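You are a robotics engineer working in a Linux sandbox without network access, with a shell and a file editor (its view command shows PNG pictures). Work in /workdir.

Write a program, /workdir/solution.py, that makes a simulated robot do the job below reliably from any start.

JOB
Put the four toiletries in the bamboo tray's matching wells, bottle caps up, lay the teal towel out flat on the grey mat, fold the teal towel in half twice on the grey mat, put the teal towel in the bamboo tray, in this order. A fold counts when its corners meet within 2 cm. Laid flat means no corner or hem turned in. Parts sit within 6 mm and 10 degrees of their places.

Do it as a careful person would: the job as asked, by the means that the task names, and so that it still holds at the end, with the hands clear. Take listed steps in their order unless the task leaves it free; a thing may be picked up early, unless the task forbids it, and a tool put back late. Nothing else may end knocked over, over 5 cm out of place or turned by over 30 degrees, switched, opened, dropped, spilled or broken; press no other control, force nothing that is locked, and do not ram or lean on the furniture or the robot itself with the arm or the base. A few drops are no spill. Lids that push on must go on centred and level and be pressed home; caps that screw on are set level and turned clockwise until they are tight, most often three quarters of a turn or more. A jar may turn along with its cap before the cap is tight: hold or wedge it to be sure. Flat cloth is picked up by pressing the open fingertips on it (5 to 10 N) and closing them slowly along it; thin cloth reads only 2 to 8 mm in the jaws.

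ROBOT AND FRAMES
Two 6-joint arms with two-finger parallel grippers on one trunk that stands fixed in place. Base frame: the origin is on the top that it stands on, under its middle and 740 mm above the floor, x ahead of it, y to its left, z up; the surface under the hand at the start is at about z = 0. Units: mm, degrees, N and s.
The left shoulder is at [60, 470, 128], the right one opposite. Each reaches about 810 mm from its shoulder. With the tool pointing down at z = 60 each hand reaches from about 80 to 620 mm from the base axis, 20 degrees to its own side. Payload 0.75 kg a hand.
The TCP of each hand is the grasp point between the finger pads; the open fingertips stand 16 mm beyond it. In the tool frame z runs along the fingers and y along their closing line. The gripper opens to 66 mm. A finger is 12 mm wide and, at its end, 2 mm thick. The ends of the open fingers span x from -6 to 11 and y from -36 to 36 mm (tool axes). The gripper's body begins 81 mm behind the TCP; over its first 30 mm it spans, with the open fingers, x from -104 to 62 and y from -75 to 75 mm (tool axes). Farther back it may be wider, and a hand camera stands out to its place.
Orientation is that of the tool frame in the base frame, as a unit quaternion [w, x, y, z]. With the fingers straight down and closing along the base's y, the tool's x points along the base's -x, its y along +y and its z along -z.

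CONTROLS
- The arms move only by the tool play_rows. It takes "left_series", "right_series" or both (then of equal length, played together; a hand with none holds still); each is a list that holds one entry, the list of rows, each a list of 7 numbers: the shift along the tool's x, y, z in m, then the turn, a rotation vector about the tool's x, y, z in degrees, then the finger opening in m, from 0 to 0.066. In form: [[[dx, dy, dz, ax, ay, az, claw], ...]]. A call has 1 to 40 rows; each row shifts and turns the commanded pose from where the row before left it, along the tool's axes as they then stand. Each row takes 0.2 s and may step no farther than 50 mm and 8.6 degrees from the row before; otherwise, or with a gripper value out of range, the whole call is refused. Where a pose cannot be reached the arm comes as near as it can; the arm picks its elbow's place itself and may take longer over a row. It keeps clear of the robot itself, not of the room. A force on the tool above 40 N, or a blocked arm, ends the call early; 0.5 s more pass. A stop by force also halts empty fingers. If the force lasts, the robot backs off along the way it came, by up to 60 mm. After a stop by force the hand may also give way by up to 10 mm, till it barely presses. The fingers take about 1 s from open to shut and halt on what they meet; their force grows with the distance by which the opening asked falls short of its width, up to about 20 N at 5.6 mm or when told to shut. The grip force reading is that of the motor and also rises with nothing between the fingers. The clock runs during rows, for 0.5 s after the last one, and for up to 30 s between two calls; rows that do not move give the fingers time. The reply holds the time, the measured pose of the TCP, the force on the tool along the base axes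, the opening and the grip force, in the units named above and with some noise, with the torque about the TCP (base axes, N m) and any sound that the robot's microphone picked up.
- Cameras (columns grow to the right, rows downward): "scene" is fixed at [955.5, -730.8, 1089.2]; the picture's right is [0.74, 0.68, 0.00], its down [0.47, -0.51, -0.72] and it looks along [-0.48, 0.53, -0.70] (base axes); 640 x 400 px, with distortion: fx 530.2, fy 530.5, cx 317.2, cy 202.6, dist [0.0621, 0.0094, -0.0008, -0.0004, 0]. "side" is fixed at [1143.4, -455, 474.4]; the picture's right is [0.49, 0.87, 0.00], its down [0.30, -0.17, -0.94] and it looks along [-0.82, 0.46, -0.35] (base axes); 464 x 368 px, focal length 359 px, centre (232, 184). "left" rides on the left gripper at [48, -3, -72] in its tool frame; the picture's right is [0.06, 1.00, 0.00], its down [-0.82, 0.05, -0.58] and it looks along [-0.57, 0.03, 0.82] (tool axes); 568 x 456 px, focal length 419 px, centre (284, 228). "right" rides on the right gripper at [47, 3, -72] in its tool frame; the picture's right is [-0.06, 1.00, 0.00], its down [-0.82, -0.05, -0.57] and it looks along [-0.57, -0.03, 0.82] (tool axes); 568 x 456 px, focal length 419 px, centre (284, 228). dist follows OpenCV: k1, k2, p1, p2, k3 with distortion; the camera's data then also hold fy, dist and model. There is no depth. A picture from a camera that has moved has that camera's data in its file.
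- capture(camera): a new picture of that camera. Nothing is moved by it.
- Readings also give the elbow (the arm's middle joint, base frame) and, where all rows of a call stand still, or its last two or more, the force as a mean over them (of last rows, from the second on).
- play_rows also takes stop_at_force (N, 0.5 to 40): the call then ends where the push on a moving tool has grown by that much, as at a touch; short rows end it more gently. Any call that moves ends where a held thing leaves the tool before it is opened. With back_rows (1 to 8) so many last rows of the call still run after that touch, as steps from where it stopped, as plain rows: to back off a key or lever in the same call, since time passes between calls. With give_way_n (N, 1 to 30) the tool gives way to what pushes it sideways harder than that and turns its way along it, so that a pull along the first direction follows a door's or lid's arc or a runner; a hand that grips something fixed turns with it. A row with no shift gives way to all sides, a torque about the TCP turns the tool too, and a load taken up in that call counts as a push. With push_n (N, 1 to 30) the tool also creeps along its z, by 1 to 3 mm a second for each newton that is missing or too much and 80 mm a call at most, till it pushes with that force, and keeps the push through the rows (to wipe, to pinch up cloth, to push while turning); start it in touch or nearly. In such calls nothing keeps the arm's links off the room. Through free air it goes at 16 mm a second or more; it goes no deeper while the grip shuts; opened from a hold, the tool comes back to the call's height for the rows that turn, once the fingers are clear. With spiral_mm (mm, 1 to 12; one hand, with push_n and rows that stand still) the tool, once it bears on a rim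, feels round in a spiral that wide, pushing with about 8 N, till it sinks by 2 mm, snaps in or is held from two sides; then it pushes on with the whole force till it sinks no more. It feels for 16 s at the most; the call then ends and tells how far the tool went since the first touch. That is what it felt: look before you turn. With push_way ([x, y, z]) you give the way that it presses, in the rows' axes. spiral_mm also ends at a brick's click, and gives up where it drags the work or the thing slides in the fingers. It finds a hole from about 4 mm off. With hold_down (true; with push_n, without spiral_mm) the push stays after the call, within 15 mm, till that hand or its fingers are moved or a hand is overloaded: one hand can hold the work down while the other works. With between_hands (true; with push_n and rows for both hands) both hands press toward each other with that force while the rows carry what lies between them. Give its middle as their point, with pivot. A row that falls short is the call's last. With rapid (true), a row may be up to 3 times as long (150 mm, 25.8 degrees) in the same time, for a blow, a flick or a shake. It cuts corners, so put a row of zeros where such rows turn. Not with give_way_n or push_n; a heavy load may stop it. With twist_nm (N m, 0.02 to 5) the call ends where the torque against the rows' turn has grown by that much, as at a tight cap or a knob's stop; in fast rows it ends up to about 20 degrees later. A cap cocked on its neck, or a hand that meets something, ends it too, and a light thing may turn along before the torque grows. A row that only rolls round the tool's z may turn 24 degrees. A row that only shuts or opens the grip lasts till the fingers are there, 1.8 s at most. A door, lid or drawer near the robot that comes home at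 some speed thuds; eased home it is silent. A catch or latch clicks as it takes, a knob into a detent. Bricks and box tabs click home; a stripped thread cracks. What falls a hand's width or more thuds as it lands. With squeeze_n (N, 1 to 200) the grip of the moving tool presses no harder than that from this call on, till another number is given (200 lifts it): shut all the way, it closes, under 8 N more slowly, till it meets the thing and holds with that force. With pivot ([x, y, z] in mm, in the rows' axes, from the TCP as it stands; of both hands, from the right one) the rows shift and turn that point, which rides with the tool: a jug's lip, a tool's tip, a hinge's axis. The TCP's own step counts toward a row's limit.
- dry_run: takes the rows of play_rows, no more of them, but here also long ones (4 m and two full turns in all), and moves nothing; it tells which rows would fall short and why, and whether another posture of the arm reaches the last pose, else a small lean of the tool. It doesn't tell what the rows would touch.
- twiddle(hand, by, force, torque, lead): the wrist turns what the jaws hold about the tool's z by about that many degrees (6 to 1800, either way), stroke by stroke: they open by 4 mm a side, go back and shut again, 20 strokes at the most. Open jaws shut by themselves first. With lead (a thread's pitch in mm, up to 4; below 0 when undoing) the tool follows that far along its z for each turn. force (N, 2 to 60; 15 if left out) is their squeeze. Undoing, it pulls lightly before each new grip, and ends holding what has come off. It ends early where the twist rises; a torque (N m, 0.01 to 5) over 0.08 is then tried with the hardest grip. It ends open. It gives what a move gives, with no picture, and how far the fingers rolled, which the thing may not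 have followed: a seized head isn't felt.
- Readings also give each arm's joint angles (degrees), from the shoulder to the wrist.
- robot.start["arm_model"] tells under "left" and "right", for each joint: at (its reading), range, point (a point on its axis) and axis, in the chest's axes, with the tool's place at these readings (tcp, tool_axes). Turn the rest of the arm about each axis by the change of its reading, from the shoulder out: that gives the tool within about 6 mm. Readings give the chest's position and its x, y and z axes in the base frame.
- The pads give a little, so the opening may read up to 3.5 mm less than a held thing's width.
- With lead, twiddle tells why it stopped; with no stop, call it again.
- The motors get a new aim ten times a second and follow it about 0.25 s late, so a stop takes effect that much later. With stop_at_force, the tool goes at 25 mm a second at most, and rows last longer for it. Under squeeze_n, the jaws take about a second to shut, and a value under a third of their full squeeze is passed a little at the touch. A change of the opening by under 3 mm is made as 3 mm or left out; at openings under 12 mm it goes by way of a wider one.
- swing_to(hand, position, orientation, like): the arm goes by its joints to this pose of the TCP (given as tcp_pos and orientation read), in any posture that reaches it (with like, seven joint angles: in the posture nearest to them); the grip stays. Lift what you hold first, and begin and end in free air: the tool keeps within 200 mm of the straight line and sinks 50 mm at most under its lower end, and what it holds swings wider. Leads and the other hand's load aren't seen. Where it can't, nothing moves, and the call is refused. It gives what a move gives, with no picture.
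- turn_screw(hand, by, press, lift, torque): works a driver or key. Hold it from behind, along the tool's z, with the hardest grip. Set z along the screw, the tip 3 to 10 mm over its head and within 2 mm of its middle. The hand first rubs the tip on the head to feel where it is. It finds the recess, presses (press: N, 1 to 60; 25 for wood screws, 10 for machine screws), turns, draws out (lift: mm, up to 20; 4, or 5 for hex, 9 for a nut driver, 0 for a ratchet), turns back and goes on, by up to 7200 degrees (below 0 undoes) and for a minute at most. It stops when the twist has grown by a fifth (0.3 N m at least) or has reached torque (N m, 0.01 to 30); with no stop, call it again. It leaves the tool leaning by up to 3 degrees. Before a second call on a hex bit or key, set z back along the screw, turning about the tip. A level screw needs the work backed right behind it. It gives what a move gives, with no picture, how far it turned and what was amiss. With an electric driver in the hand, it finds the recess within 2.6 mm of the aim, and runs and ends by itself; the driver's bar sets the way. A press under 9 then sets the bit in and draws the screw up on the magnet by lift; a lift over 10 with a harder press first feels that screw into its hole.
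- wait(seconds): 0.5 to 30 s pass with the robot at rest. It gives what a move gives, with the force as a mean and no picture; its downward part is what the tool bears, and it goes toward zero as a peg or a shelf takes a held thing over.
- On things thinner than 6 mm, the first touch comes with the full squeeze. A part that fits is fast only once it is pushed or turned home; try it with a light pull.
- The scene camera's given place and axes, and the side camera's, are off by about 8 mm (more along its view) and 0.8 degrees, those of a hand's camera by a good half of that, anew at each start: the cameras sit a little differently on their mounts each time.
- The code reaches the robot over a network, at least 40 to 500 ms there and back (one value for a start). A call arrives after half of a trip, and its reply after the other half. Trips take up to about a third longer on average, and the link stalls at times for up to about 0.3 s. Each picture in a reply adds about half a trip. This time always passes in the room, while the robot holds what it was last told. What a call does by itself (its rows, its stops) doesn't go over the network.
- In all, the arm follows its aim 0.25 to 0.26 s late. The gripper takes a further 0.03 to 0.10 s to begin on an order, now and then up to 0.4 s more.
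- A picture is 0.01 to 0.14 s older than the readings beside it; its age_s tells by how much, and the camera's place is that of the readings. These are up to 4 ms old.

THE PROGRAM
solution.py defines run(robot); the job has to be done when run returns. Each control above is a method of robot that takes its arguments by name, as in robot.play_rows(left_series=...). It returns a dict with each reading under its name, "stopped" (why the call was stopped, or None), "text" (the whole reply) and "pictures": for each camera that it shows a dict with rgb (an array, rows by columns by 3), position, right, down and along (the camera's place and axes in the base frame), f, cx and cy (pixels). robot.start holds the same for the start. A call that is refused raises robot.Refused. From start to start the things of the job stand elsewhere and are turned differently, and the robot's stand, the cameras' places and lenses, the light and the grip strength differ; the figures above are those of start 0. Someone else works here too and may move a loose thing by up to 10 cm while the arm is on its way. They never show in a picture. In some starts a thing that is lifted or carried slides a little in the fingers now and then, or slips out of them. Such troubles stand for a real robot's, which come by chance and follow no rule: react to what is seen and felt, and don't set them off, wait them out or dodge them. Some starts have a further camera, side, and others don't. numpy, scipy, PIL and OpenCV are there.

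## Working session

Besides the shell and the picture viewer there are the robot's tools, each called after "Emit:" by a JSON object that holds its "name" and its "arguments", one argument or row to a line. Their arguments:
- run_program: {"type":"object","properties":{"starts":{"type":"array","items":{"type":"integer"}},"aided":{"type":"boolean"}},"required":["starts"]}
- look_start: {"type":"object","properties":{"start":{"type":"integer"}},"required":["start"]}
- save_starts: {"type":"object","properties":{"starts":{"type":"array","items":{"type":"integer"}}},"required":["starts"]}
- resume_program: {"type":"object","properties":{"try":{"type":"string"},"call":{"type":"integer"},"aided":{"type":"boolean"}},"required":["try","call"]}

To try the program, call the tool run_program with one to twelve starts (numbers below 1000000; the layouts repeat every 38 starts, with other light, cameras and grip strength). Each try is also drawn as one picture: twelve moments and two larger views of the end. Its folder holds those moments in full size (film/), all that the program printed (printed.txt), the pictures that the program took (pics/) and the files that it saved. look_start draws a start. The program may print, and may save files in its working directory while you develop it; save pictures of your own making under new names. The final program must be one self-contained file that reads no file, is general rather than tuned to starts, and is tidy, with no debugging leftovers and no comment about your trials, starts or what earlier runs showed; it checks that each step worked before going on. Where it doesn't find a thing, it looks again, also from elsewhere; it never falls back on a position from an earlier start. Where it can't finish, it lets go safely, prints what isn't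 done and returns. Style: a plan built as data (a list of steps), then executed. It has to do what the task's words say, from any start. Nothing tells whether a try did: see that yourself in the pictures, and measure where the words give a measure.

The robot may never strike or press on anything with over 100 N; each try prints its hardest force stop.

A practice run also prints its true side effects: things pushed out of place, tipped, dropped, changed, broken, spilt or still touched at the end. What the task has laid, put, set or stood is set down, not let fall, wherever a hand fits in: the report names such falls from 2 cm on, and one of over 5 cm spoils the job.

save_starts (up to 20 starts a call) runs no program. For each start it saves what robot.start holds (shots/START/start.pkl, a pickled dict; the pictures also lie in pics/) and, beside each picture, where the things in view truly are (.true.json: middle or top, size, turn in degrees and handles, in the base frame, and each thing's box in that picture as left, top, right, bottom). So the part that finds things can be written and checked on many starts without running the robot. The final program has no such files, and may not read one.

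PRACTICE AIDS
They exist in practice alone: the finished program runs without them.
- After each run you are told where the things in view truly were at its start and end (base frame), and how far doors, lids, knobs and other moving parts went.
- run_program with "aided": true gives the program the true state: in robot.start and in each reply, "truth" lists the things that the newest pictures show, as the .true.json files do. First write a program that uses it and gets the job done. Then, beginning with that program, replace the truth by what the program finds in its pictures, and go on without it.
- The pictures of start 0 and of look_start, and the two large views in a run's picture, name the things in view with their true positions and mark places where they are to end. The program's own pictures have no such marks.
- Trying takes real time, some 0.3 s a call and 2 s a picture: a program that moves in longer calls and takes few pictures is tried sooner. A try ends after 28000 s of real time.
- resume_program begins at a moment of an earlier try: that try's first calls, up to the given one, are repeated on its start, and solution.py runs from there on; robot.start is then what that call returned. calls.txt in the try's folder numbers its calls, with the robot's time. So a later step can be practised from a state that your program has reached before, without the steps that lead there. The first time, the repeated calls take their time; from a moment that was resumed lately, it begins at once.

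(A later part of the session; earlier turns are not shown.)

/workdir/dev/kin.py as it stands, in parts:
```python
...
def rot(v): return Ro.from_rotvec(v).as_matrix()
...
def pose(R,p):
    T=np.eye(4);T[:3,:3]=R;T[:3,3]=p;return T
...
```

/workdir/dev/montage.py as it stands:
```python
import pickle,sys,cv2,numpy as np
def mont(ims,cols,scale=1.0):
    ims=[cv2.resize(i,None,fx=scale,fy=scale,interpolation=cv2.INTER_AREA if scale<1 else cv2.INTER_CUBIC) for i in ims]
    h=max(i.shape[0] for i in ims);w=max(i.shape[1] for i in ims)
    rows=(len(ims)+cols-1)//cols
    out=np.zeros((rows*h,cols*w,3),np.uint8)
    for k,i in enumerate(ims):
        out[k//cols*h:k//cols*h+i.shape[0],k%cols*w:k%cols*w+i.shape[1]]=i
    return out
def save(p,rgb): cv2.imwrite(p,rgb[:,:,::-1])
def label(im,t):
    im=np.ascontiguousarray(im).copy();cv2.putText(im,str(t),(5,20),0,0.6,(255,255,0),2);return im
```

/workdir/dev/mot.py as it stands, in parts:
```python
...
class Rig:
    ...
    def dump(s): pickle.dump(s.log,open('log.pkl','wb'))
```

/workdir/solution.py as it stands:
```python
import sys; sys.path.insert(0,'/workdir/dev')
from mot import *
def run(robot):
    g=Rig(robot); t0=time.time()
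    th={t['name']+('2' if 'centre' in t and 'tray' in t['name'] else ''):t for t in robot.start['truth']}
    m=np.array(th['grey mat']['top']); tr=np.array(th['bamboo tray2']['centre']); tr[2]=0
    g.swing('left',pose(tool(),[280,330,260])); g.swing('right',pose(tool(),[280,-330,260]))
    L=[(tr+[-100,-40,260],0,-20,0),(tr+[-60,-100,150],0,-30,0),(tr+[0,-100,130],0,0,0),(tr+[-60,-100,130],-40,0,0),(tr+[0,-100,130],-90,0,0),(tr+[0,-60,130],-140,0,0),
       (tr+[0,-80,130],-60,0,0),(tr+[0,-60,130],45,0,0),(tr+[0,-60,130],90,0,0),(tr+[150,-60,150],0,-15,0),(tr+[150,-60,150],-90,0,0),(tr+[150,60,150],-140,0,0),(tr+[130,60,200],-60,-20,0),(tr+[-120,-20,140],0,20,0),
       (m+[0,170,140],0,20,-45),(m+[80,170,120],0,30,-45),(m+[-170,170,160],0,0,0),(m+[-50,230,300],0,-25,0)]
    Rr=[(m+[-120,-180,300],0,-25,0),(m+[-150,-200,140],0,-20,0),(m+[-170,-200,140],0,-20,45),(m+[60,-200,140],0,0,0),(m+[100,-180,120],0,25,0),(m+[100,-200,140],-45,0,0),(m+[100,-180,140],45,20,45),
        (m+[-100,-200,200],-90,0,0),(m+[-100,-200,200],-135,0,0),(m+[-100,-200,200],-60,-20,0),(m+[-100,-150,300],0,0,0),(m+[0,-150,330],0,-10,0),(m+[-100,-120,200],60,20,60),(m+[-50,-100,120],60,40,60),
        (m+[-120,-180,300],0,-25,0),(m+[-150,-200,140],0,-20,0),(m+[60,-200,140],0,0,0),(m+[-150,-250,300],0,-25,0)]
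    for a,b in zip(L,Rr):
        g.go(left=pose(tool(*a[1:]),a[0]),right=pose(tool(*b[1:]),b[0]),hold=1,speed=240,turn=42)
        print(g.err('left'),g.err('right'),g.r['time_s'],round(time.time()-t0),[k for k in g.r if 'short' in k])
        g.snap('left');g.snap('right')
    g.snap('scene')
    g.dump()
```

View /workdir/view/a.png

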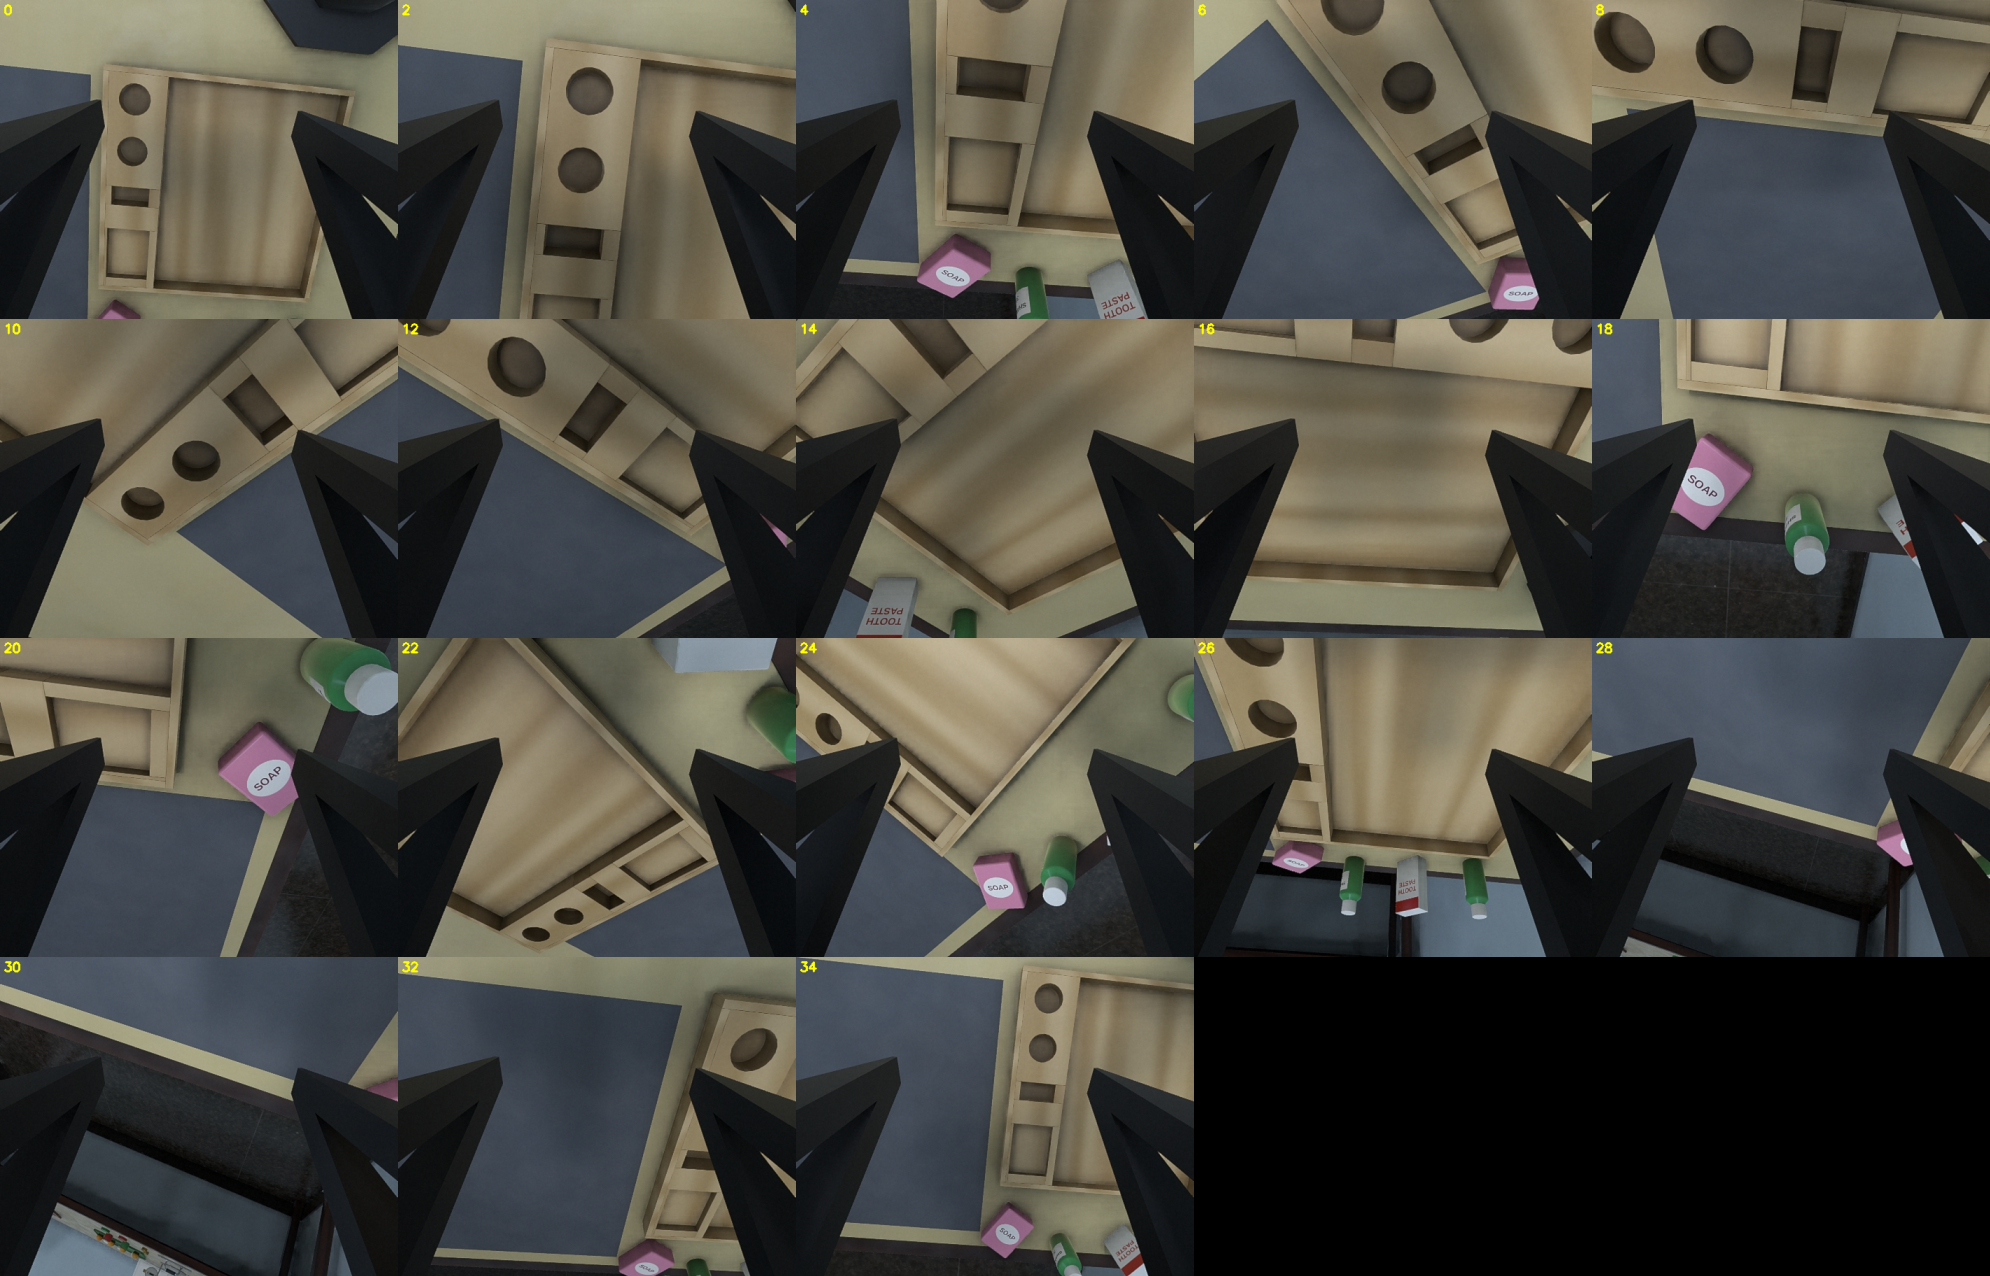

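View /workdir/view/b.png

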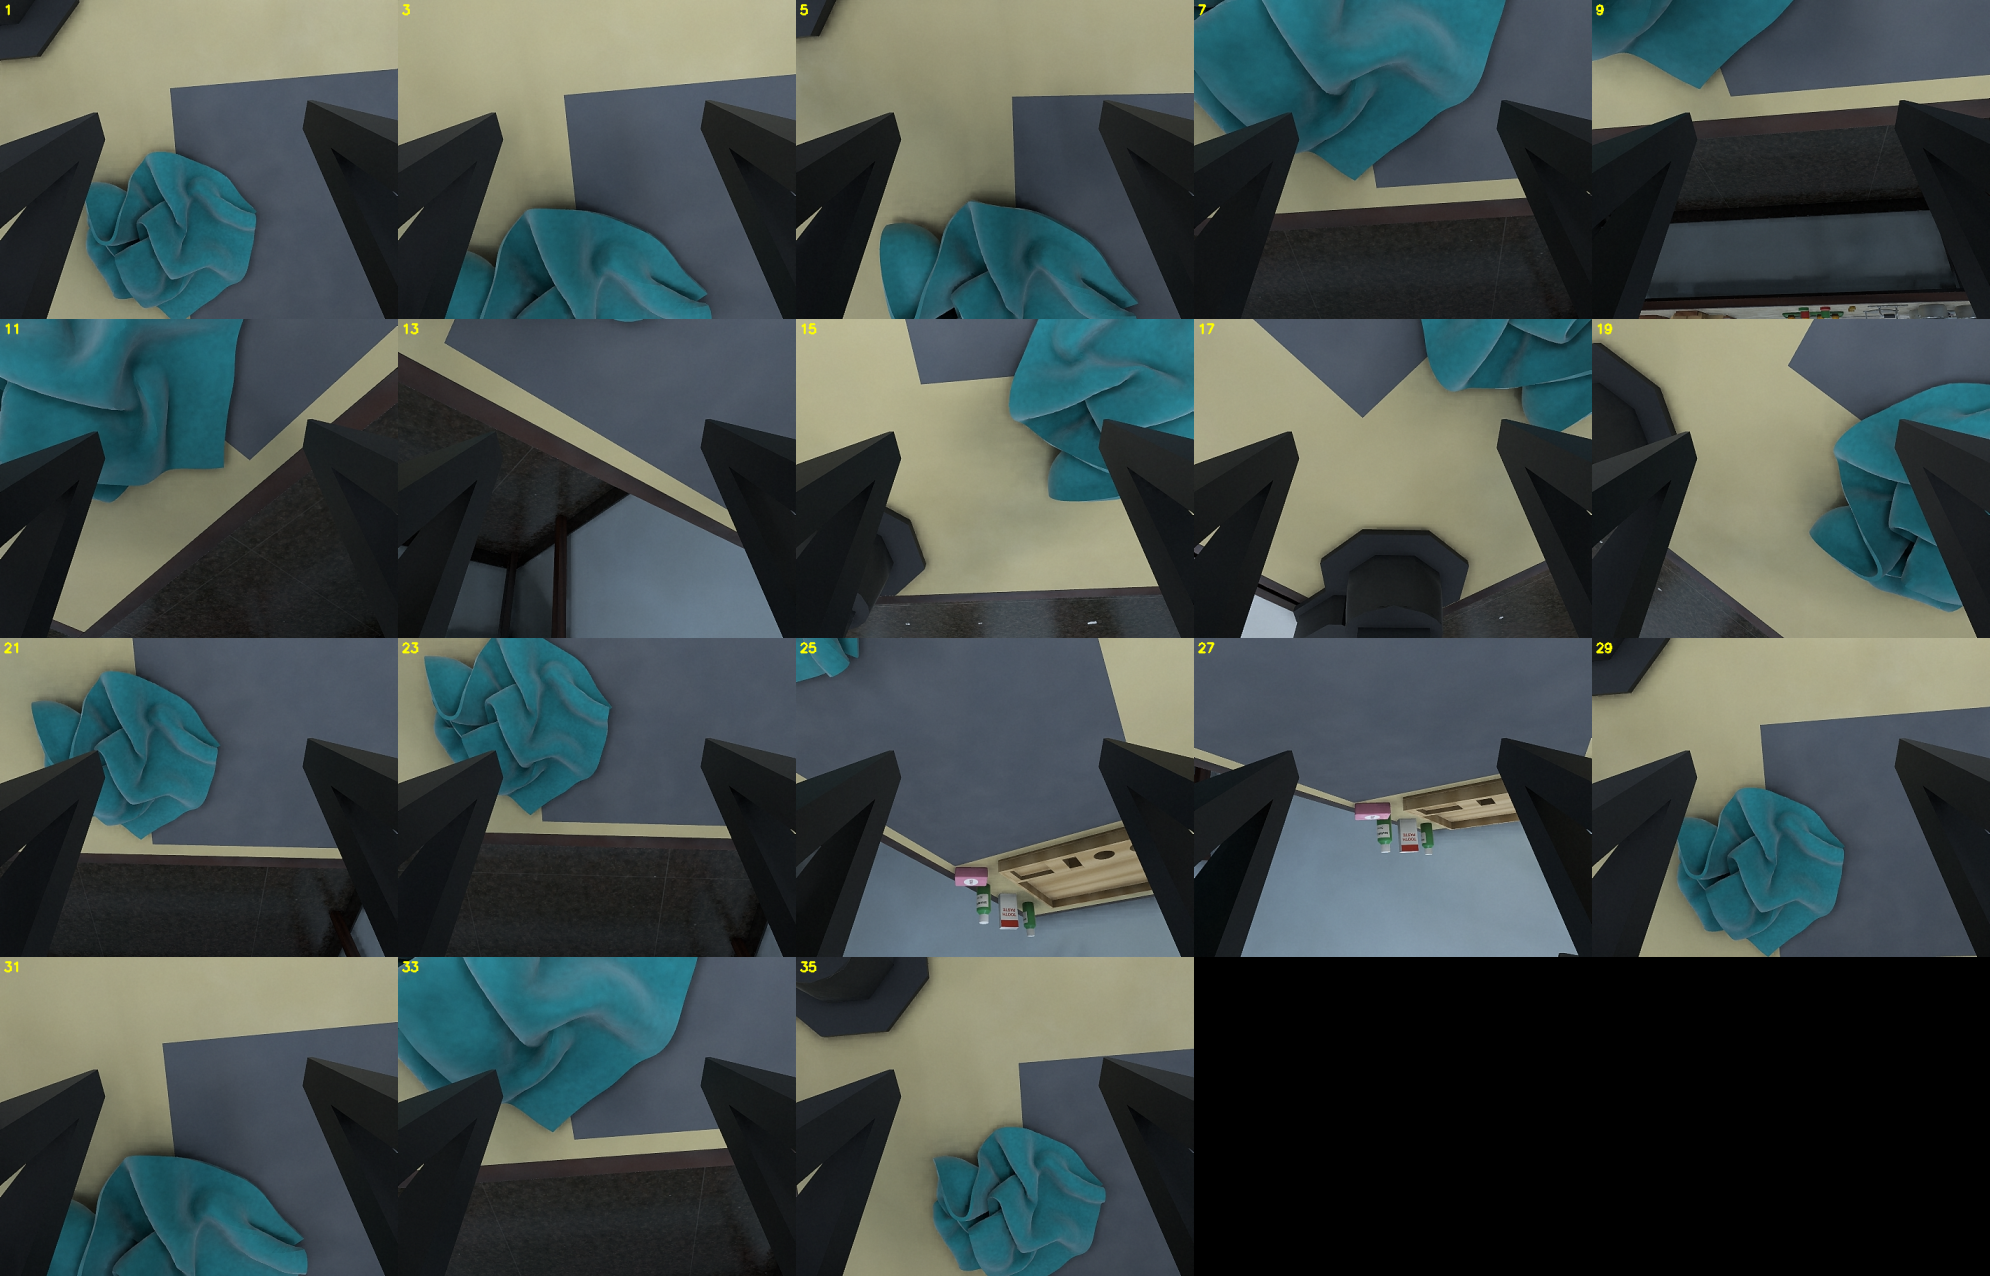

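```bash
cd /workdir; python3 -c "
import sys;sys.path.insert(0,'dev')
from montage import *
L=pickle.load(open('runs/004_start0/log.pkl','rb'))
save('view/a.png',cv2.resize(L[0]['rgb'][70:450,110:530],None,fx=3,fy=3,interpolation=cv2.INTER_CUBIC))
"
```

```text
(no output)
```

View /workdir/view/a.png

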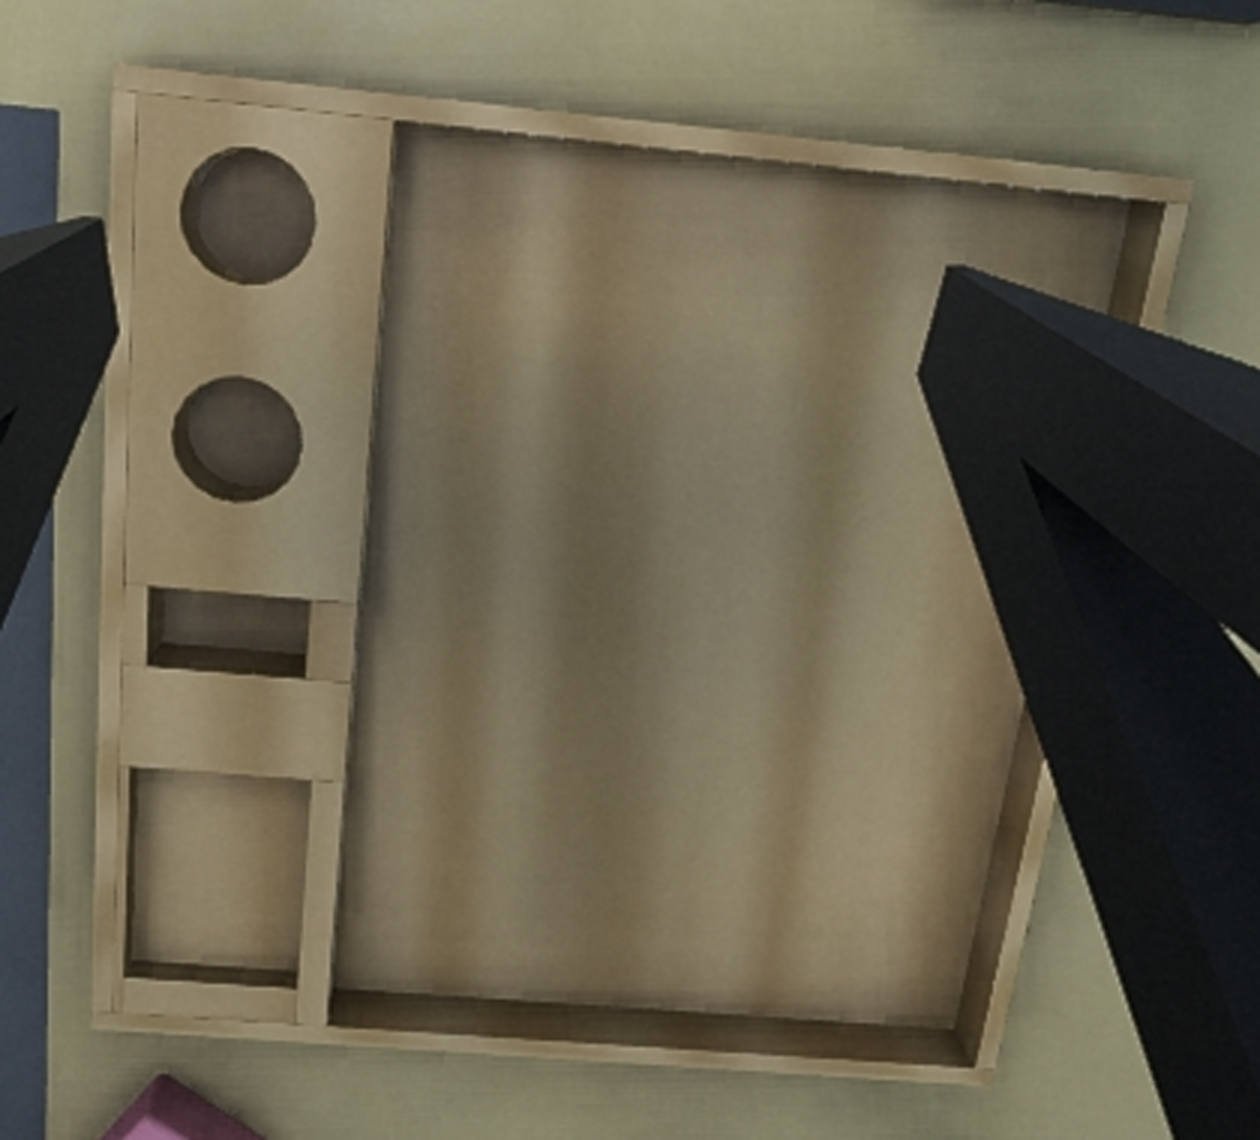

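```bash
cd /workdir; python3 -c "
import sys;sys.path.insert(0,'dev')
from montage import *
from kin import *
np.set_printoptions(precision=1,suppress=True)
L=pickle.load(open('runs/004_start0/log.pkl','rb'))
p=L[0]
f=lambda a:(np.array(a,float)+.5)/3-.5+[110,70]
px=f([[115,66],[1191,182],[992,1084],[93,1027]])
W=np.array([[-135,-135],[-135,135],[135,135],[135,-135.]])
H=cv2.getPerspectiveTransform(px.astype('f4'),W.astype('f4'))
m=lambda a:cv2.perspectiveTransform(f(a)[None],H)[0]
print('c1',m([[180,215],[316,215],[248,146],[248,285]]))
print('c2',m([[172,438],[303,438],[238,376],[238,502]]))
print('slot',m([[150,586],[312,600],[305,679],[147,665]]))
print('soap',m([[131,766],[311,780],[297,988],[124,977]]))
print('comp',m([[395,120],[1166,203],[976,1068],[329,1025]]))
K=np.array([[p['f'],0,p['cx']-.5],[0,p['f'],p['cy']-.5],[0,0,1]])
ok,r,t=cv2.solvePnP(np.c_[W+[338,360],np.full(4,24.)],px,K,None)
R=cv2.Rodrigues(r)[0].T; c=-R@t[:,0]
print(c,p['position'],np.degrees(Ro.from_matrix(R@np.array([p['right'],p['down'],p['along']])).as_rotvec()))
"
```

```text
c1 [[-101.1 -118.2]
 [-104.5  -84.8]
 [-119.5 -102.3]
 [ -85.4 -100.7]]
c2 [[ -43.9 -118.3]
 [ -47.1  -84.6]
 [ -61.9 -102.1]
 [ -28.2 -100.5]]
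slot [[  -2.8 -122.7]
 [  -2.7  -79.6]
 [  20.4  -80.1]
 [  20.  -122.8]]
soap [[  50.4 -126.3]
 [  50.5  -76.7]
 [ 117.4  -76.7]
 [ 117.6 -126.5]]
comp [[-129.4  -66.9]
 [-129.2  129.7]
 [ 129.7  129. ]
 [ 129.2  -66.7]]
[216.2 314.3 345.9] [216.1 316.8 340.3] [0.  0.8 2.7]
```

```bash
cd /workdir; cat > dev/vis.py <<'E'
import numpy as np,cv2
from scipy import ndimage as ndi
from kin import *
def cam_pose(p): return pose(Ro.from_matrix(np.array([p['right'],p['down'],p['along']]).T).as_matrix(),p['position'])
def project(p,C,X):
    Y=(np.asarray(X,float)-C[:3,3])@C[:3,:3]; z=np.maximum(Y[...,2],1e-3); x=Y[...,0]/z;y=Y[...,1]/z
    if 'dist' in p:
        k1,k2,p1,p2,k3=p['dist']; r2=x*x+y*y; g=1+k1*r2+k2*r2*r2+k3*r2**3
        x,y=x*g+2*p1*x*y+p2*(r2+2*x*x),y*g+p1*(r2+2*y*y)+2*p2*x*y
    return np.stack([p['f']*x+p['cx']-.5,p.get('fy',p['f'])*y+p['cy']-.5],-1)
def rect(x0,x1,y0,y1,z,step):
    c=np.array([[x0,y0],[x1,y0],[x1,y1],[x0,y1]],float);P=[];N=[]
    for a,b in zip(c,np.roll(c,-1,0)):
        L=np.linalg.norm(b-a);t=(b-a)/L;n=max(2,int(L/step))
        for s in (np.arange(n)+.5)/n: P.append([*(a+(b-a)*s),z]);N.append([t[1],-t[0],0])
    return np.array(P),np.array(N)
def circle(x,y,r,z,n=24):
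    a=np.arange(n)*2*np.pi/n;N=np.c_[np.cos(a),np.sin(a),0*a]
    return N*r+[x,y,z],N
MAT=rect(-170,170,-235,235,0,6)
def cat(*a): return np.vstack([x[0] for x in a]),np.vstack([x[1] for x in a])
TRAY=cat(circle(-102.5,-101.4,17,24),circle(-45.2,-101.4,17,24),rect(-2.8,20.2,-122.8,-79.8,24,4),rect(50.5,117.5,-126.4,-76.6,24,5),rect(-129,129,-67,129,24,8))
def feats(p):
    im=cv2.GaussianBlur(p['rgb'].astype('f4'),(0,0),0.7)
    lum=im.mean(2)
    yel=((im[...,0]+im[...,1])/2-im[...,2])/(lum+10)
    teal=(im[...,1]-im[...,0])/(lum+10)
    return dict(lum=lum,yel=yel,teal=teal,log=np.log(lum+5))
def samp(a,uv): return ndi.map_coordinates(a,[uv[...,1],uv[...,0]],order=1,mode='nearest')
def finger_mask(p):
    m=np.zeros(p['rgb'].shape[:2],np.uint8)
    L=np.array([[0,165],[150,132],[160,180],[40,456],[0,456]]);Rr=np.array([[568,195],[426,148],[406,195],[490,456],[568,456]])
    for P in (L,Rr):
        if p['cam']=='right': P=np.c_[568-P[:,0],P[:,1]]
        cv2.fillPoly(m,[P.astype('i4')],1)
    return cv2.dilate(m,np.ones((15,15)))
def edges(p,F,C,P,N,kind,r):
    u=project(p,C,P); T=np.cross([0,0,1.],N); t=project(p,C,P+T*.5)-u; o=project(p,C,P+N*.5)-u
    n=np.c_[t[:,1],-t[:,0]]; n/=np.linalg.norm(n,axis=1)[:,None]+1e-9; n*=np.sign((n*o).sum(1))[:,None]
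    h,w=F['lum'].shape
    ok=(u[:,0]>4)&(u[:,0]<w-5)&(u[:,1]>4)&(u[:,1]<h-5)&((P-C[:3,3])@C[:3,2]>30)
    P,u,n=P[ok],u[ok],n[ok]
    if not len(P): return P,u,n
    s=np.arange(-r-3,r+3.01,.5); uv=u[:,None]+n[:,None]*s[None,:,None]
    lum=samp(F['lum'],uv); yel=samp(F['yel'],uv); teal=samp(F['teal'],uv); bad=samp(F['mask'].astype('f4'),uv)>0
    bad|=(uv[...,0]<1)|(uv[...,0]>w-2)|(uv[...,1]<1)|(uv[...,1]>h-2)
    d=lambda a,k:a[:,6+k:a.shape[1]-6+k]
    g=d(lum,1)-d(lum,-1)
    if kind=='mat': good=(d(yel,6)-d(yel,-6)>.25)&(d(teal,-6)<.25)&(d(lum,-6)>.3*d(lum,6))&(d(lum,6)>1.2*d(lum,-6)); thr=5
    else: good=(d(yel,6)>.15)&(d(yel,-6)>.1)&(d(lum,4)>1.15*d(lum,-4)); thr=4
    good&=~d(bad,6)&~d(bad,-6)
    k=np.argmax(g*good,1); i=np.arange(len(k)); ok=((g*good)[i,k]>thr)&(k>0)&(k<g.shape[1]-1)
    k=np.clip(k,1,g.shape[1]-2); a,b,c=g[i,k-1],g[i,k],g[i,k+1]
    off=s[6+k]+.5*np.clip(.5*(a-c)/np.minimum(a-2*b+c,-1e-6),-1,1)
    return P[ok],(u+n*off[:,None])[ok],n[ok]
E
cat > dev/pnp.py <<'E'
import sys,pickle,glob
sys.path.insert(0,'/workdir/dev')
from vis import *; from montage import *
from scipy.optimize import least_squares
np.set_printoptions(precision=1,suppress=True,linewidth=170)
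def nudge(C,x): return pose(rot(np.radians(x[3:]))@C[:3,:3],C[:3,3]+x[:3])
def solve(p,m,tr,x0=None):
    F=feats(p);F['mask']=finger_mask(p); C0=cam_pose(p); x=np.zeros(6) if x0 is None else x0.copy()
    for r,usetray in ((50,0),(25,1),(12,1),(6,1),(3,1),(3,1)):
        C=nudge(C0,x); E=[edges(p,F,C,MAT[0]+m,MAT[1],'mat',r)]
        if usetray: E.append(edges(p,F,C,TRAY[0]+tr,TRAY[1],'tray',r))
        P,u,n=[np.vstack(e) for e in zip(*E)]
        f=lambda x:np.r_[((project(p,nudge(C0,x),P)-u)*n).sum(1),.3*(x-(0 if x0 is None else x0))/[8,8,8,3,3,3]]
        o=least_squares(f,x,loss='cauchy',f_scale=max(.5,r/5)); x=o.x
    res=f(x)[:-6]
    J=o.jac; sd=np.sqrt(np.diag(np.linalg.inv(J.T@J)))*.5
    return x,sd,res,(P,u,n)
if __name__=='__main__':
  out=[]
  for d in sys.argv[1:]:
    L=pickle.load(open(d+'/log.pkl','rb')); th=L[-1]['truth']
    m=np.array([t for t in th if t['name']=='grey mat'][0]['top']); tr=np.array([t for t in th if 'tray' in t['name'] and 'centre' in t][0]['centre'])*[1,1,0]
    for h in('left','right'):
      x0=None;ims=[]
      for i,p in enumerate(L):
        if p['cam']!=h: continue
        x,sd,res,E=solve(p,m,tr,x0)
        if x0 is None:x0=x
        print(h,i,x,sd,len(res),np.round(np.median(np.abs(res)),2) if len(res) else 0,(np.abs(res)<1).mean().round(2) if len(res) else 0)
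        ok=np.abs(res)<1.5
        out.append(dict(run=d,h=h,i=i,x=x,sd=sd,E=[e[ok] for e in E],p={k:v for k,v in p.items() if k!='rgb'}))
  pickle.dump(out,open('dev/pnp.pkl','wb'))
E
python3 dev/pnp.py runs/004_start{0,4,7}
```

```text
left 0 [ 0.4 -2.3  4.6  0.   0.8  2.8] [0.5 0.4 0.3 0.1 0.1 0. ] 259 0.27 0.99
left 2 [ 0.1 -3.1  4.6  0.8  0.4  3. ] [0.5 0.5 0.1 0.1 0.1 0. ] 179 0.31 0.92
left 4 [-0.7 -3.6  3.7 -0.3  0.8  3.3] [0.2 0.4 0.3 0.1 0.1 0. ] 157 0.36 0.94
left 6 [-3.7 -3.7  4.   0.5  0.5  3.4] [0.2 0.3 0.2 0.1 0.  0. ] 174 0.14 0.98
left 8 [-2.1  1.   4.2  0.2  0.4  3.3] [0.2 0.3 0.1 0.1 0.1 0. ] 155 0.3 0.94
left 10 [-0.4  3.4  4.2 -0.2 -0.2  3.3] [0.3 0.3 0.2 0.1 0.1 0. ] 181 0.25 0.99
left 12 [-3.5 -1.2  4.2  0.2  0.4  3.4] [0.2 0.3 0.2 0.1 0.1 0. ] 171 0.26 0.98
left 14 [ 2.4 -2.1  5.  -1.2  0.9  3.4] [0.4 0.2 0.3 0.1 0.1 0.1] 80 0.24 0.98
left 16 [ 3.5  0.3  5.3 -1.5  0.2  3.3] [0.3 0.2 0.3 0.1 0.1 0. ] 97 0.28 0.87
left 18 [-0.7 -2.6  2.9  0.2  0.2  3.1] [2.9 1.1 1.  0.3 0.8 0.1] 52 0.23 0.88
left 20 [-1.7  1.7  2.5 -0.1  0.2  3.2] [0.5 0.5 0.4 0.1 0.1 0. ] 113 0.2 0.88
left 22 [  7.1 -15.6  11.3   4.1   0.7   1.7] [0.2 0.4 0.4 0.1 0.1 0. ] 187 0.33 0.76
left 24 [-2.3 -1.1  7.3  1.1 -0.3  2.6] [0.5 0.9 1.1 0.2 0.1 0. ] 145 0.26 0.9
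left 26 [-4.  -2.6  2.3 -1.4  0.8  3. ] [0.2 0.3 0.2 0.1 0.  0.1] 124 0.29 0.94
left 28 [ 0.7 -1.1  3.5 -1.2  1.8  3.1] [11.   2.5  3.4  0.5  1.8  0.5] 51 0.11 1.0
left 30 [-0.3 -0.7  4.4 -1.4  2.   3. ] [12.2  5.4 11.6  0.9  2.5  0.8] 53 0.1 1.0
left 32 [-1.5 -3.8  3.1 -0.2  1.   3.3] [0.2 0.3 0.4 0.1 0.1 0. ] 204 0.2 0.96
left 34 [ 1.6 -2.7  4.3  0.5  0.9  2.6] [0.6 0.6 0.2 0.1 0.1 0. ] 300 0.24 0.98
right 1 [-0.8 -1.1  0.2 -1.4  1.1 -1.4] [ 9.9 11.6 13.2  1.7  1.5  0.2] 59 0.15 1.0
right 3 [ 0.8 -1.   0.2 -1.4  1.3 -1.8] [ 3.6 11.1 13.3  2.8  1.   0.1] 42 0.1 1.0
right 5 [ 3.7 -3.   1.2 -1.1  1.4 -2.1] [ 6.1 10.4 13.1  2.6  1.5  0.3] 28 0.18 1.0
right 7 [-0.9 -1.5  0.3 -0.1  1.4 -2.2] [12.2  8.  12.4  1.4  2.5  1.1] 21 0.2 1.0
right 9 [-0.5 -1.9  0.8  0.6  1.5 -2.2] [11.9  7.2 11.1  1.3  2.7  1.3] 33 0.06 1.0
right 11 [ 0.5 -1.6  1.1  0.2  1.3 -2. ] [11.   9.4 12.1  1.9  2.4  1. ] 20 0.05 1.0
right 13 [-1.5 -4.  -0.2  0.7  1.8 -1.4] [11.8  6.4 12.6  1.4  2.9  1. ] 46 0.04 1.0
right 15 [-0.5 -0.8  0.1 -0.6  0.1 -1.7] [ 9.6 10.  12.5  1.9  1.8  0.6] 22 0.14 1.0
right 17 [-0.3 -1.6  0.2 -0.8  0.  -1.7] [10.7  7.9 12.2  1.3  2.   0.5] 32 0.06 1.0
right 19 [-0.3 -0.6 -0.  -1.1  0.7 -1.7] [ 9.7 10.2 12.7  1.9  1.8  0.5] 21 0.06 1.0
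right 21 [-0.4 -5.1  1.4 -0.2  1.6 -1.8] [12.9  4.8 12.6  0.4  1.4  0.3] 52 0.13 1.0
right 23 [-0.8 -1.2  0.3 -0.7  1.4 -1.8] [12.8 12.1 13.   1.3  1.6  0.8] 45 0.13 1.0
right 25 [ 3.9 -4.6 -2.1 -0.5  2.4 -1.7] [0.4 0.6 0.5 0.  0.1 0. ] 219 0.11 0.98
right 27 [ 7.3 -3.7 -3.7  0.4  3.2 -0.3] [2.4 1.4 1.1 0.1 0.1 0.3] 122 0.11 0.99
right 29 [-0.8 -1.   0.2 -1.4  1.1 -1.4] [ 7.4 11.  13.2  1.6  1.1  0.1] 62 0.15 1.0
right 31 [ 2.7 -0.4  0.  -1.5  1.8 -1.8] [ 4.3 11.  13.3  2.8  1.1  0.1] 42 0.13 1.0
right 33 [-0.7 -3.1  0.6  0.2  1.6 -1.9] [12.2  8.4 12.5  1.5  2.5  1.1] 22 0.16 1.0
right 35 [-1.2 -0.7  0.3 -1.3  1.2 -1.5] [12.2 12.3 13.3  1.8  1.8  0.1] 37 0.16 1.0
left 0 [ 5.6 -3.6 -6.4  4.8 -1.2 -3.3] [0.4 0.4 0.3 0.1 0.1 0. ] 224 0.26 0.96
left 2 [ 1.8 -4.7 -7.4  4.7 -1.5 -4.8] [0.5 0.4 0.1 0.1 0.1 0. ] 164 0.35 0.88
left 4 [ 6.2 -3.7 -5.1  5.5 -1.4 -4.6] [0.2 0.4 0.2 0.1 0.1 0. ] 142 0.24 0.92
left 6 [ 5.4 -6.6 -1.3  5.9 -1.8 -4.9] [0.2 0.3 0.2 0.1 0.  0. ] 162 0.16 0.99
left 8 [ 2.5 -9.1  2.2  6.2 -1.2 -4.9] [0.3 0.3 0.2 0.1 0.1 0. ] 146 0.33 0.88
left 10 [-0.7 -6.1  2.2  6.  -1.1 -4.9] [0.3 0.3 0.2 0.1 0.1 0. ] 147 0.24 0.95
left 12 [ 3.5 -8.   1.6  6.1 -1.2 -4.7] [0.2 0.3 0.2 0.1 0.1 0. ] 142 0.24 0.97
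left 14 [ 5.7  0.8 -5.6  5.1 -0.8 -4.8] [0.7 0.3 0.4 0.1 0.2 0.1] 58 0.22 0.93
left 16 [ 2.8  2.1 -7.7  5.5 -1.3 -4.8] [0.9 0.5 1.2 0.3 0.1 0.1] 45 0.11 1.0
left 18 [  6.1 -10.8 -21.9   7.4  -0.2   0.6] [13.4  1.2  1.2  0.4  1.7  0.7] 17 0.14 0.88
left 20 [  0.  -10.9   1.6   5.8  -0.1  -3.3] [0.5 0.4 0.4 0.1 0.1 0. ] 99 0.23 0.91
left 22 [  2.8 -25.2   4.3   9.1   1.9  -5.1] [0.3 0.3 0.2 0.1 0.1 0.1] 172 0.41 0.78
left 24 [  1.6 -14.4   1.6   5.2   0.8  -2.5] [0.4 0.5 0.5 0.1 0.1 0. ] 160 0.22 1.0
left 26 [11.5 -0.9 -1.1  5.  -3.1 -4.5] [0.2 0.3 0.5 0.1 0.1 0. ] 163 0.34 0.93
left 28 [ 5.9 -5.1 -7.   5.7 -2.5 -3.2] [12.1  8.9  9.6  1.1  2.1  1.1] 41 0.09 1.0
left 30 [ 5.4 -4.8 -7.3  5.8 -2.  -3.5] [10.9  9.3 10.5  1.9  2.6  1.3] 33 0.12 1.0
left 32 [ 7.6 -4.2 -7.6  4.5 -3.  -3. ] [1.5 1.5 1.5 0.1 0.2 0.1] 80 0.08 1.0
left 34 [  2.   -7.2 -27.5   7.7   0.6  -1.1] [0.7 0.5 0.4 0.1 0.1 0.1] 156 0.17 0.99
right 1 [ -6.8   5.  -10.6   0.7  -2.5  -0.1] [4.3 0.9 3.1 0.1 0.6 0. ] 105 0.12 1.0
right 3 [ -6.8   3.8 -10.4   0.   -2.9   0.6] [ 3.  11.  13.2  2.9  0.8  0.1] 43 0.1 1.0
right 5 [-4.7  3.6 -9.9  0.5 -2.2  1.1] [ 5.9 10.2 12.9  2.6  1.5  0.4] 35 0.11 1.0
right 7 [-5.9  4.6 -9.7 -0.4 -3.4  0.7] [12.4 11.6 12.6  2.   2.6  1.6] 20 0.14 1.0
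right 9 [-4.7  5.9 -8.8 -0.2 -4.   1.5] [12.5 11.3 12.3  2.2  3.1  2.1] 32 0.1 1.0
right 11 [-5.5  3.7 -9.4 -0.4 -3.2  0.8] [11.5 11.  12.6  2.4  2.8  1.2] 22 0.04 1.0
right 13 [-4.3  5.  -8.7 -0.  -4.2  0.9] [12.4 13.3 12.9  4.2  3.1  2.9] 41 0.05 1.0
right 15 [-7.6  3.2 -9.8  0.5 -3.   1. ] [ 8.6 10.2 12.4  2.   1.6  0.6] 26 0.09 1.0
right 17 [ -7.2   3.5 -10.    0.7  -2.7   0.9] [10.4  7.9 12.2  1.4  1.9  0.6] 40 0.04 1.0
right 19 [ -7.3   3.4 -10.    0.3  -2.9   0.4] [ 9.1 10.1 12.6  2.   1.7  0.6] 24 0.05 1.0
right 21 [-6.3  4.2 -9.8  0.9 -2.9  0.7] [12.9  5.4 12.2  0.4  1.4  0.4] 46 0.13 1.0
right 23 [ -6.5   5.1 -10.4   0.6  -2.9   0.2] [12.8 12.7 13.1  1.4  1.6  0.8] 39 0.1 1.0
right 25 [-1.2  7.  -5.7  0.7 -2.7  0.9] [0.4 0.6 0.4 0.  0.1 0. ] 196 0.11 1.0
right 27 [ 7.5  2.1 -5.7 -0.3 -2.8  0.6] [5.  1.9 2.  0.2 0.1 0.5] 112 0.13 1.0
right 29 [ -6.5   6.  -10.    0.5  -2.6  -0. ] [6.5 6.2 6.2 0.9 1.  0.1] 71 0.14 1.0
right 31 [ -5.2   3.4 -10.1   0.2  -2.5   0.7] [ 5.8  9.7 13.1  2.7  1.6  0.3] 40 0.14 1.0
right 33 [-5.9  4.9 -9.6 -0.3 -3.4  0.8] [12.5 11.7 12.6  1.9  2.5  1.7] 21 0.13 1.0
right 35 [ -6.5   2.7 -10.2   0.2  -2.9   0.5] [13.   1.  13.   0.2  1.7  0.1] 44 0.13 1.0
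left 0 [-1.5 -2.4  0.8 -1.  -0.4  2.1] [0.4 0.4 0.3 0.1 0.1 0. ] 276 0.29 0.98
left 2 [-3.2 -3.5  0.5 -0.4 -0.8  2.4] [0.5 0.5 0.1 0.1 0.1 0. ] 182 0.3 0.9
left 4 [-1.5 -4.   0.2 -1.2 -0.3  2.5] [0.2 0.4 0.2 0.1 0.1 0. ] 157 0.29 0.91
left 6 [-4.3 -3.2 -0.1 -1.1 -0.2  2.5] [0.2 0.3 0.2 0.1 0.  0. ] 177 0.14 0.97
left 8 [-1.5 -0.3 -0.4 -0.9  0.3  2.3] [0.3 0.2 0.2 0.1 0.1 0. ] 144 0.28 0.97
left 10 [ 0.1  2.3  0.5 -1.  -0.   2.4] [0.2 0.3 0.2 0.1 0.1 0. ] 184 0.27 0.98
left 12 [-3.7 -1.2  0.2 -1.1 -0.3  2.5] [0.2 0.3 0.2 0.1 0.1 0. ] 163 0.25 0.99
left 14 [ 1.4 -2.5  1.5 -1.5 -0.3  2.5] [0.4 0.2 0.3 0.1 0.1 0. ] 87 0.2 0.97
left 16 [ 2.1 -1.1  2.3 -1.6 -0.6  2.4] [0.3 0.2 0.3 0.1 0.1 0.1] 96 0.27 0.86
left 18 [-2.5 -1.7 -2.  -1.  -0.9  2.3] [0.8 0.9 0.6 0.2 0.2 0.1] 55 0.21 0.91
left 20 [-1.   2.3 -1.9 -1.3  0.   2.3] [0.4 0.4 0.4 0.1 0.1 0. ] 118 0.2 0.9
left 22 [ 2.5 -3.8 -1.2  0.4  0.4  1.6] [0.2 0.6 0.7 0.1 0.1 0.1] 200 0.45 0.76
left 24 [-2.9  0.5 -0.4 -0.7 -0.7  2.1] [0.3 0.4 0.4 0.1 0.1 0. ] 219 0.16 1.0
left 26 [-3.2 -3.9 -0.  -1.8  0.4  2.1] [0.2 0.3 0.3 0.1 0.1 0. ] 204 0.32 0.98
left 28 [-2.1 -2.4  0.3 -1.6  0.1  2.6] [12.5 13.3 12.5  3.6  2.5  3.5] 40 0.06 1.0
left 30 [-1.8 -2.4  0.6 -1.5 -0.2  2.7] [11.5 13.3 12.4  4.1  3.1  2.9] 29 0.12 1.0
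left 32 [-2.4 -2.7 -0.3 -1.4  0.3  2.2] [5.6 6.9 4.3 0.5 0.9 0.8] 70 0.06 1.0
left 34 [ 1.3 -4.   1.  -0.6  0.3  2. ] [1.  0.9 0.3 0.1 0.1 0.1] 166 0.12 1.0
right 1 [-2.3 -1.6 -4.6 -3.2 -2.3 -0.1] [3.2 0.9 2.2 0.1 0.5 0. ] 99 0.1 1.0
right 3 [-1.8 -2.5 -4.5 -3.6 -2.4  1.7] [ 3.6 11.  13.3  2.9  1.   0.1] 38 0.09 1.0
right 5 [ 1.4 -2.8 -3.8 -3.  -2.5  1.5] [ 6.2 10.1 13.   2.6  1.6  0.3] 32 0.08 1.0
right 7 [-2.6  0.6 -5.3 -3.8 -2.4  0.3] [12.2  6.5 12.3  1.1  2.5  0.8] 21 0.05 1.0
right 9 [-1.1 -2.3 -3.1 -2.6 -2.5  1.2] [12.   6.7 11.   1.1  2.7  1.1] 33 0.09 1.0
right 11 [-4.1 -0.4 -6.  -3.3 -1.6  0.5] [11.   8.6 11.9  1.7  2.4  0.9] 22 0.04 1.0
right 13 [-1.5 -1.6 -4.  -3.6 -2.9  0.6] [11.8 13.3 12.6  4.2  3.   2.8] 41 0.04 1.0
right 15 [-2.   0.2 -5.3 -2.4 -1.7  0.6] [ 9.4 10.3 12.5  2.   1.8  0.6] 21 0.1 1.0
right 17 [-1.6  1.9 -5.9 -2.2 -1.6  0.6] [10.4  8.7 12.3  1.5  1.9  0.6] 30 0.05 1.0
right 19 [-2.9 -1.7 -4.5 -3.2 -1.8  0.8] [11.7 11.7 13.1  2.4  2.3  0.6] 16 0.03 1.0
right 21 [-1.6 -3.5 -3.6 -2.3 -3.  -0.5] [12.9  4.6 12.5  0.4  1.5  0.3] 54 0.09 1.0
right 23 [-2.1 -2.4 -4.3 -2.4 -2.3 -1.2] [12.8 11.4 12.9  1.2  1.5  0.8] 50 0.11 1.0
right 25 [ 6.7 -3.7 -1.1 -1.4 -2.7  1.2] [0.2 0.4 0.5 0.  0.  0. ] 280 0.19 0.95
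right 27 [-25.9  58.6 -78.7   7.8  -2.4  -0.9] [0.3 2.3 0.7 0.1 0.1 0.1] 144 0.35 0.72
right 29 [ 0.6 -1.1 -3.2 -3.2 -2.6  0.2] [6.4 7.7 6.8 1.2 1.1 0.1] 43 0.04 1.0
right 31 [ 0.1 -5.  -4.1 -2.9 -2.8  1.9] [10.4  6.5 13.3  1.9  3.1  0.2] 23 0.05 1.0
right 33 [-1.8 -2.2 -3.8 -3.1 -2.6  0.8] [12.5  6.6 11.9  0.9  2.3  0.9] 35 0.09 1.0
right 35 [-2.1 -2.2 -4.7 -3.4 -2.9  0.2] [12.1 12.1 13.3  2.   2.   0.3] 20 0.07 1.0
```

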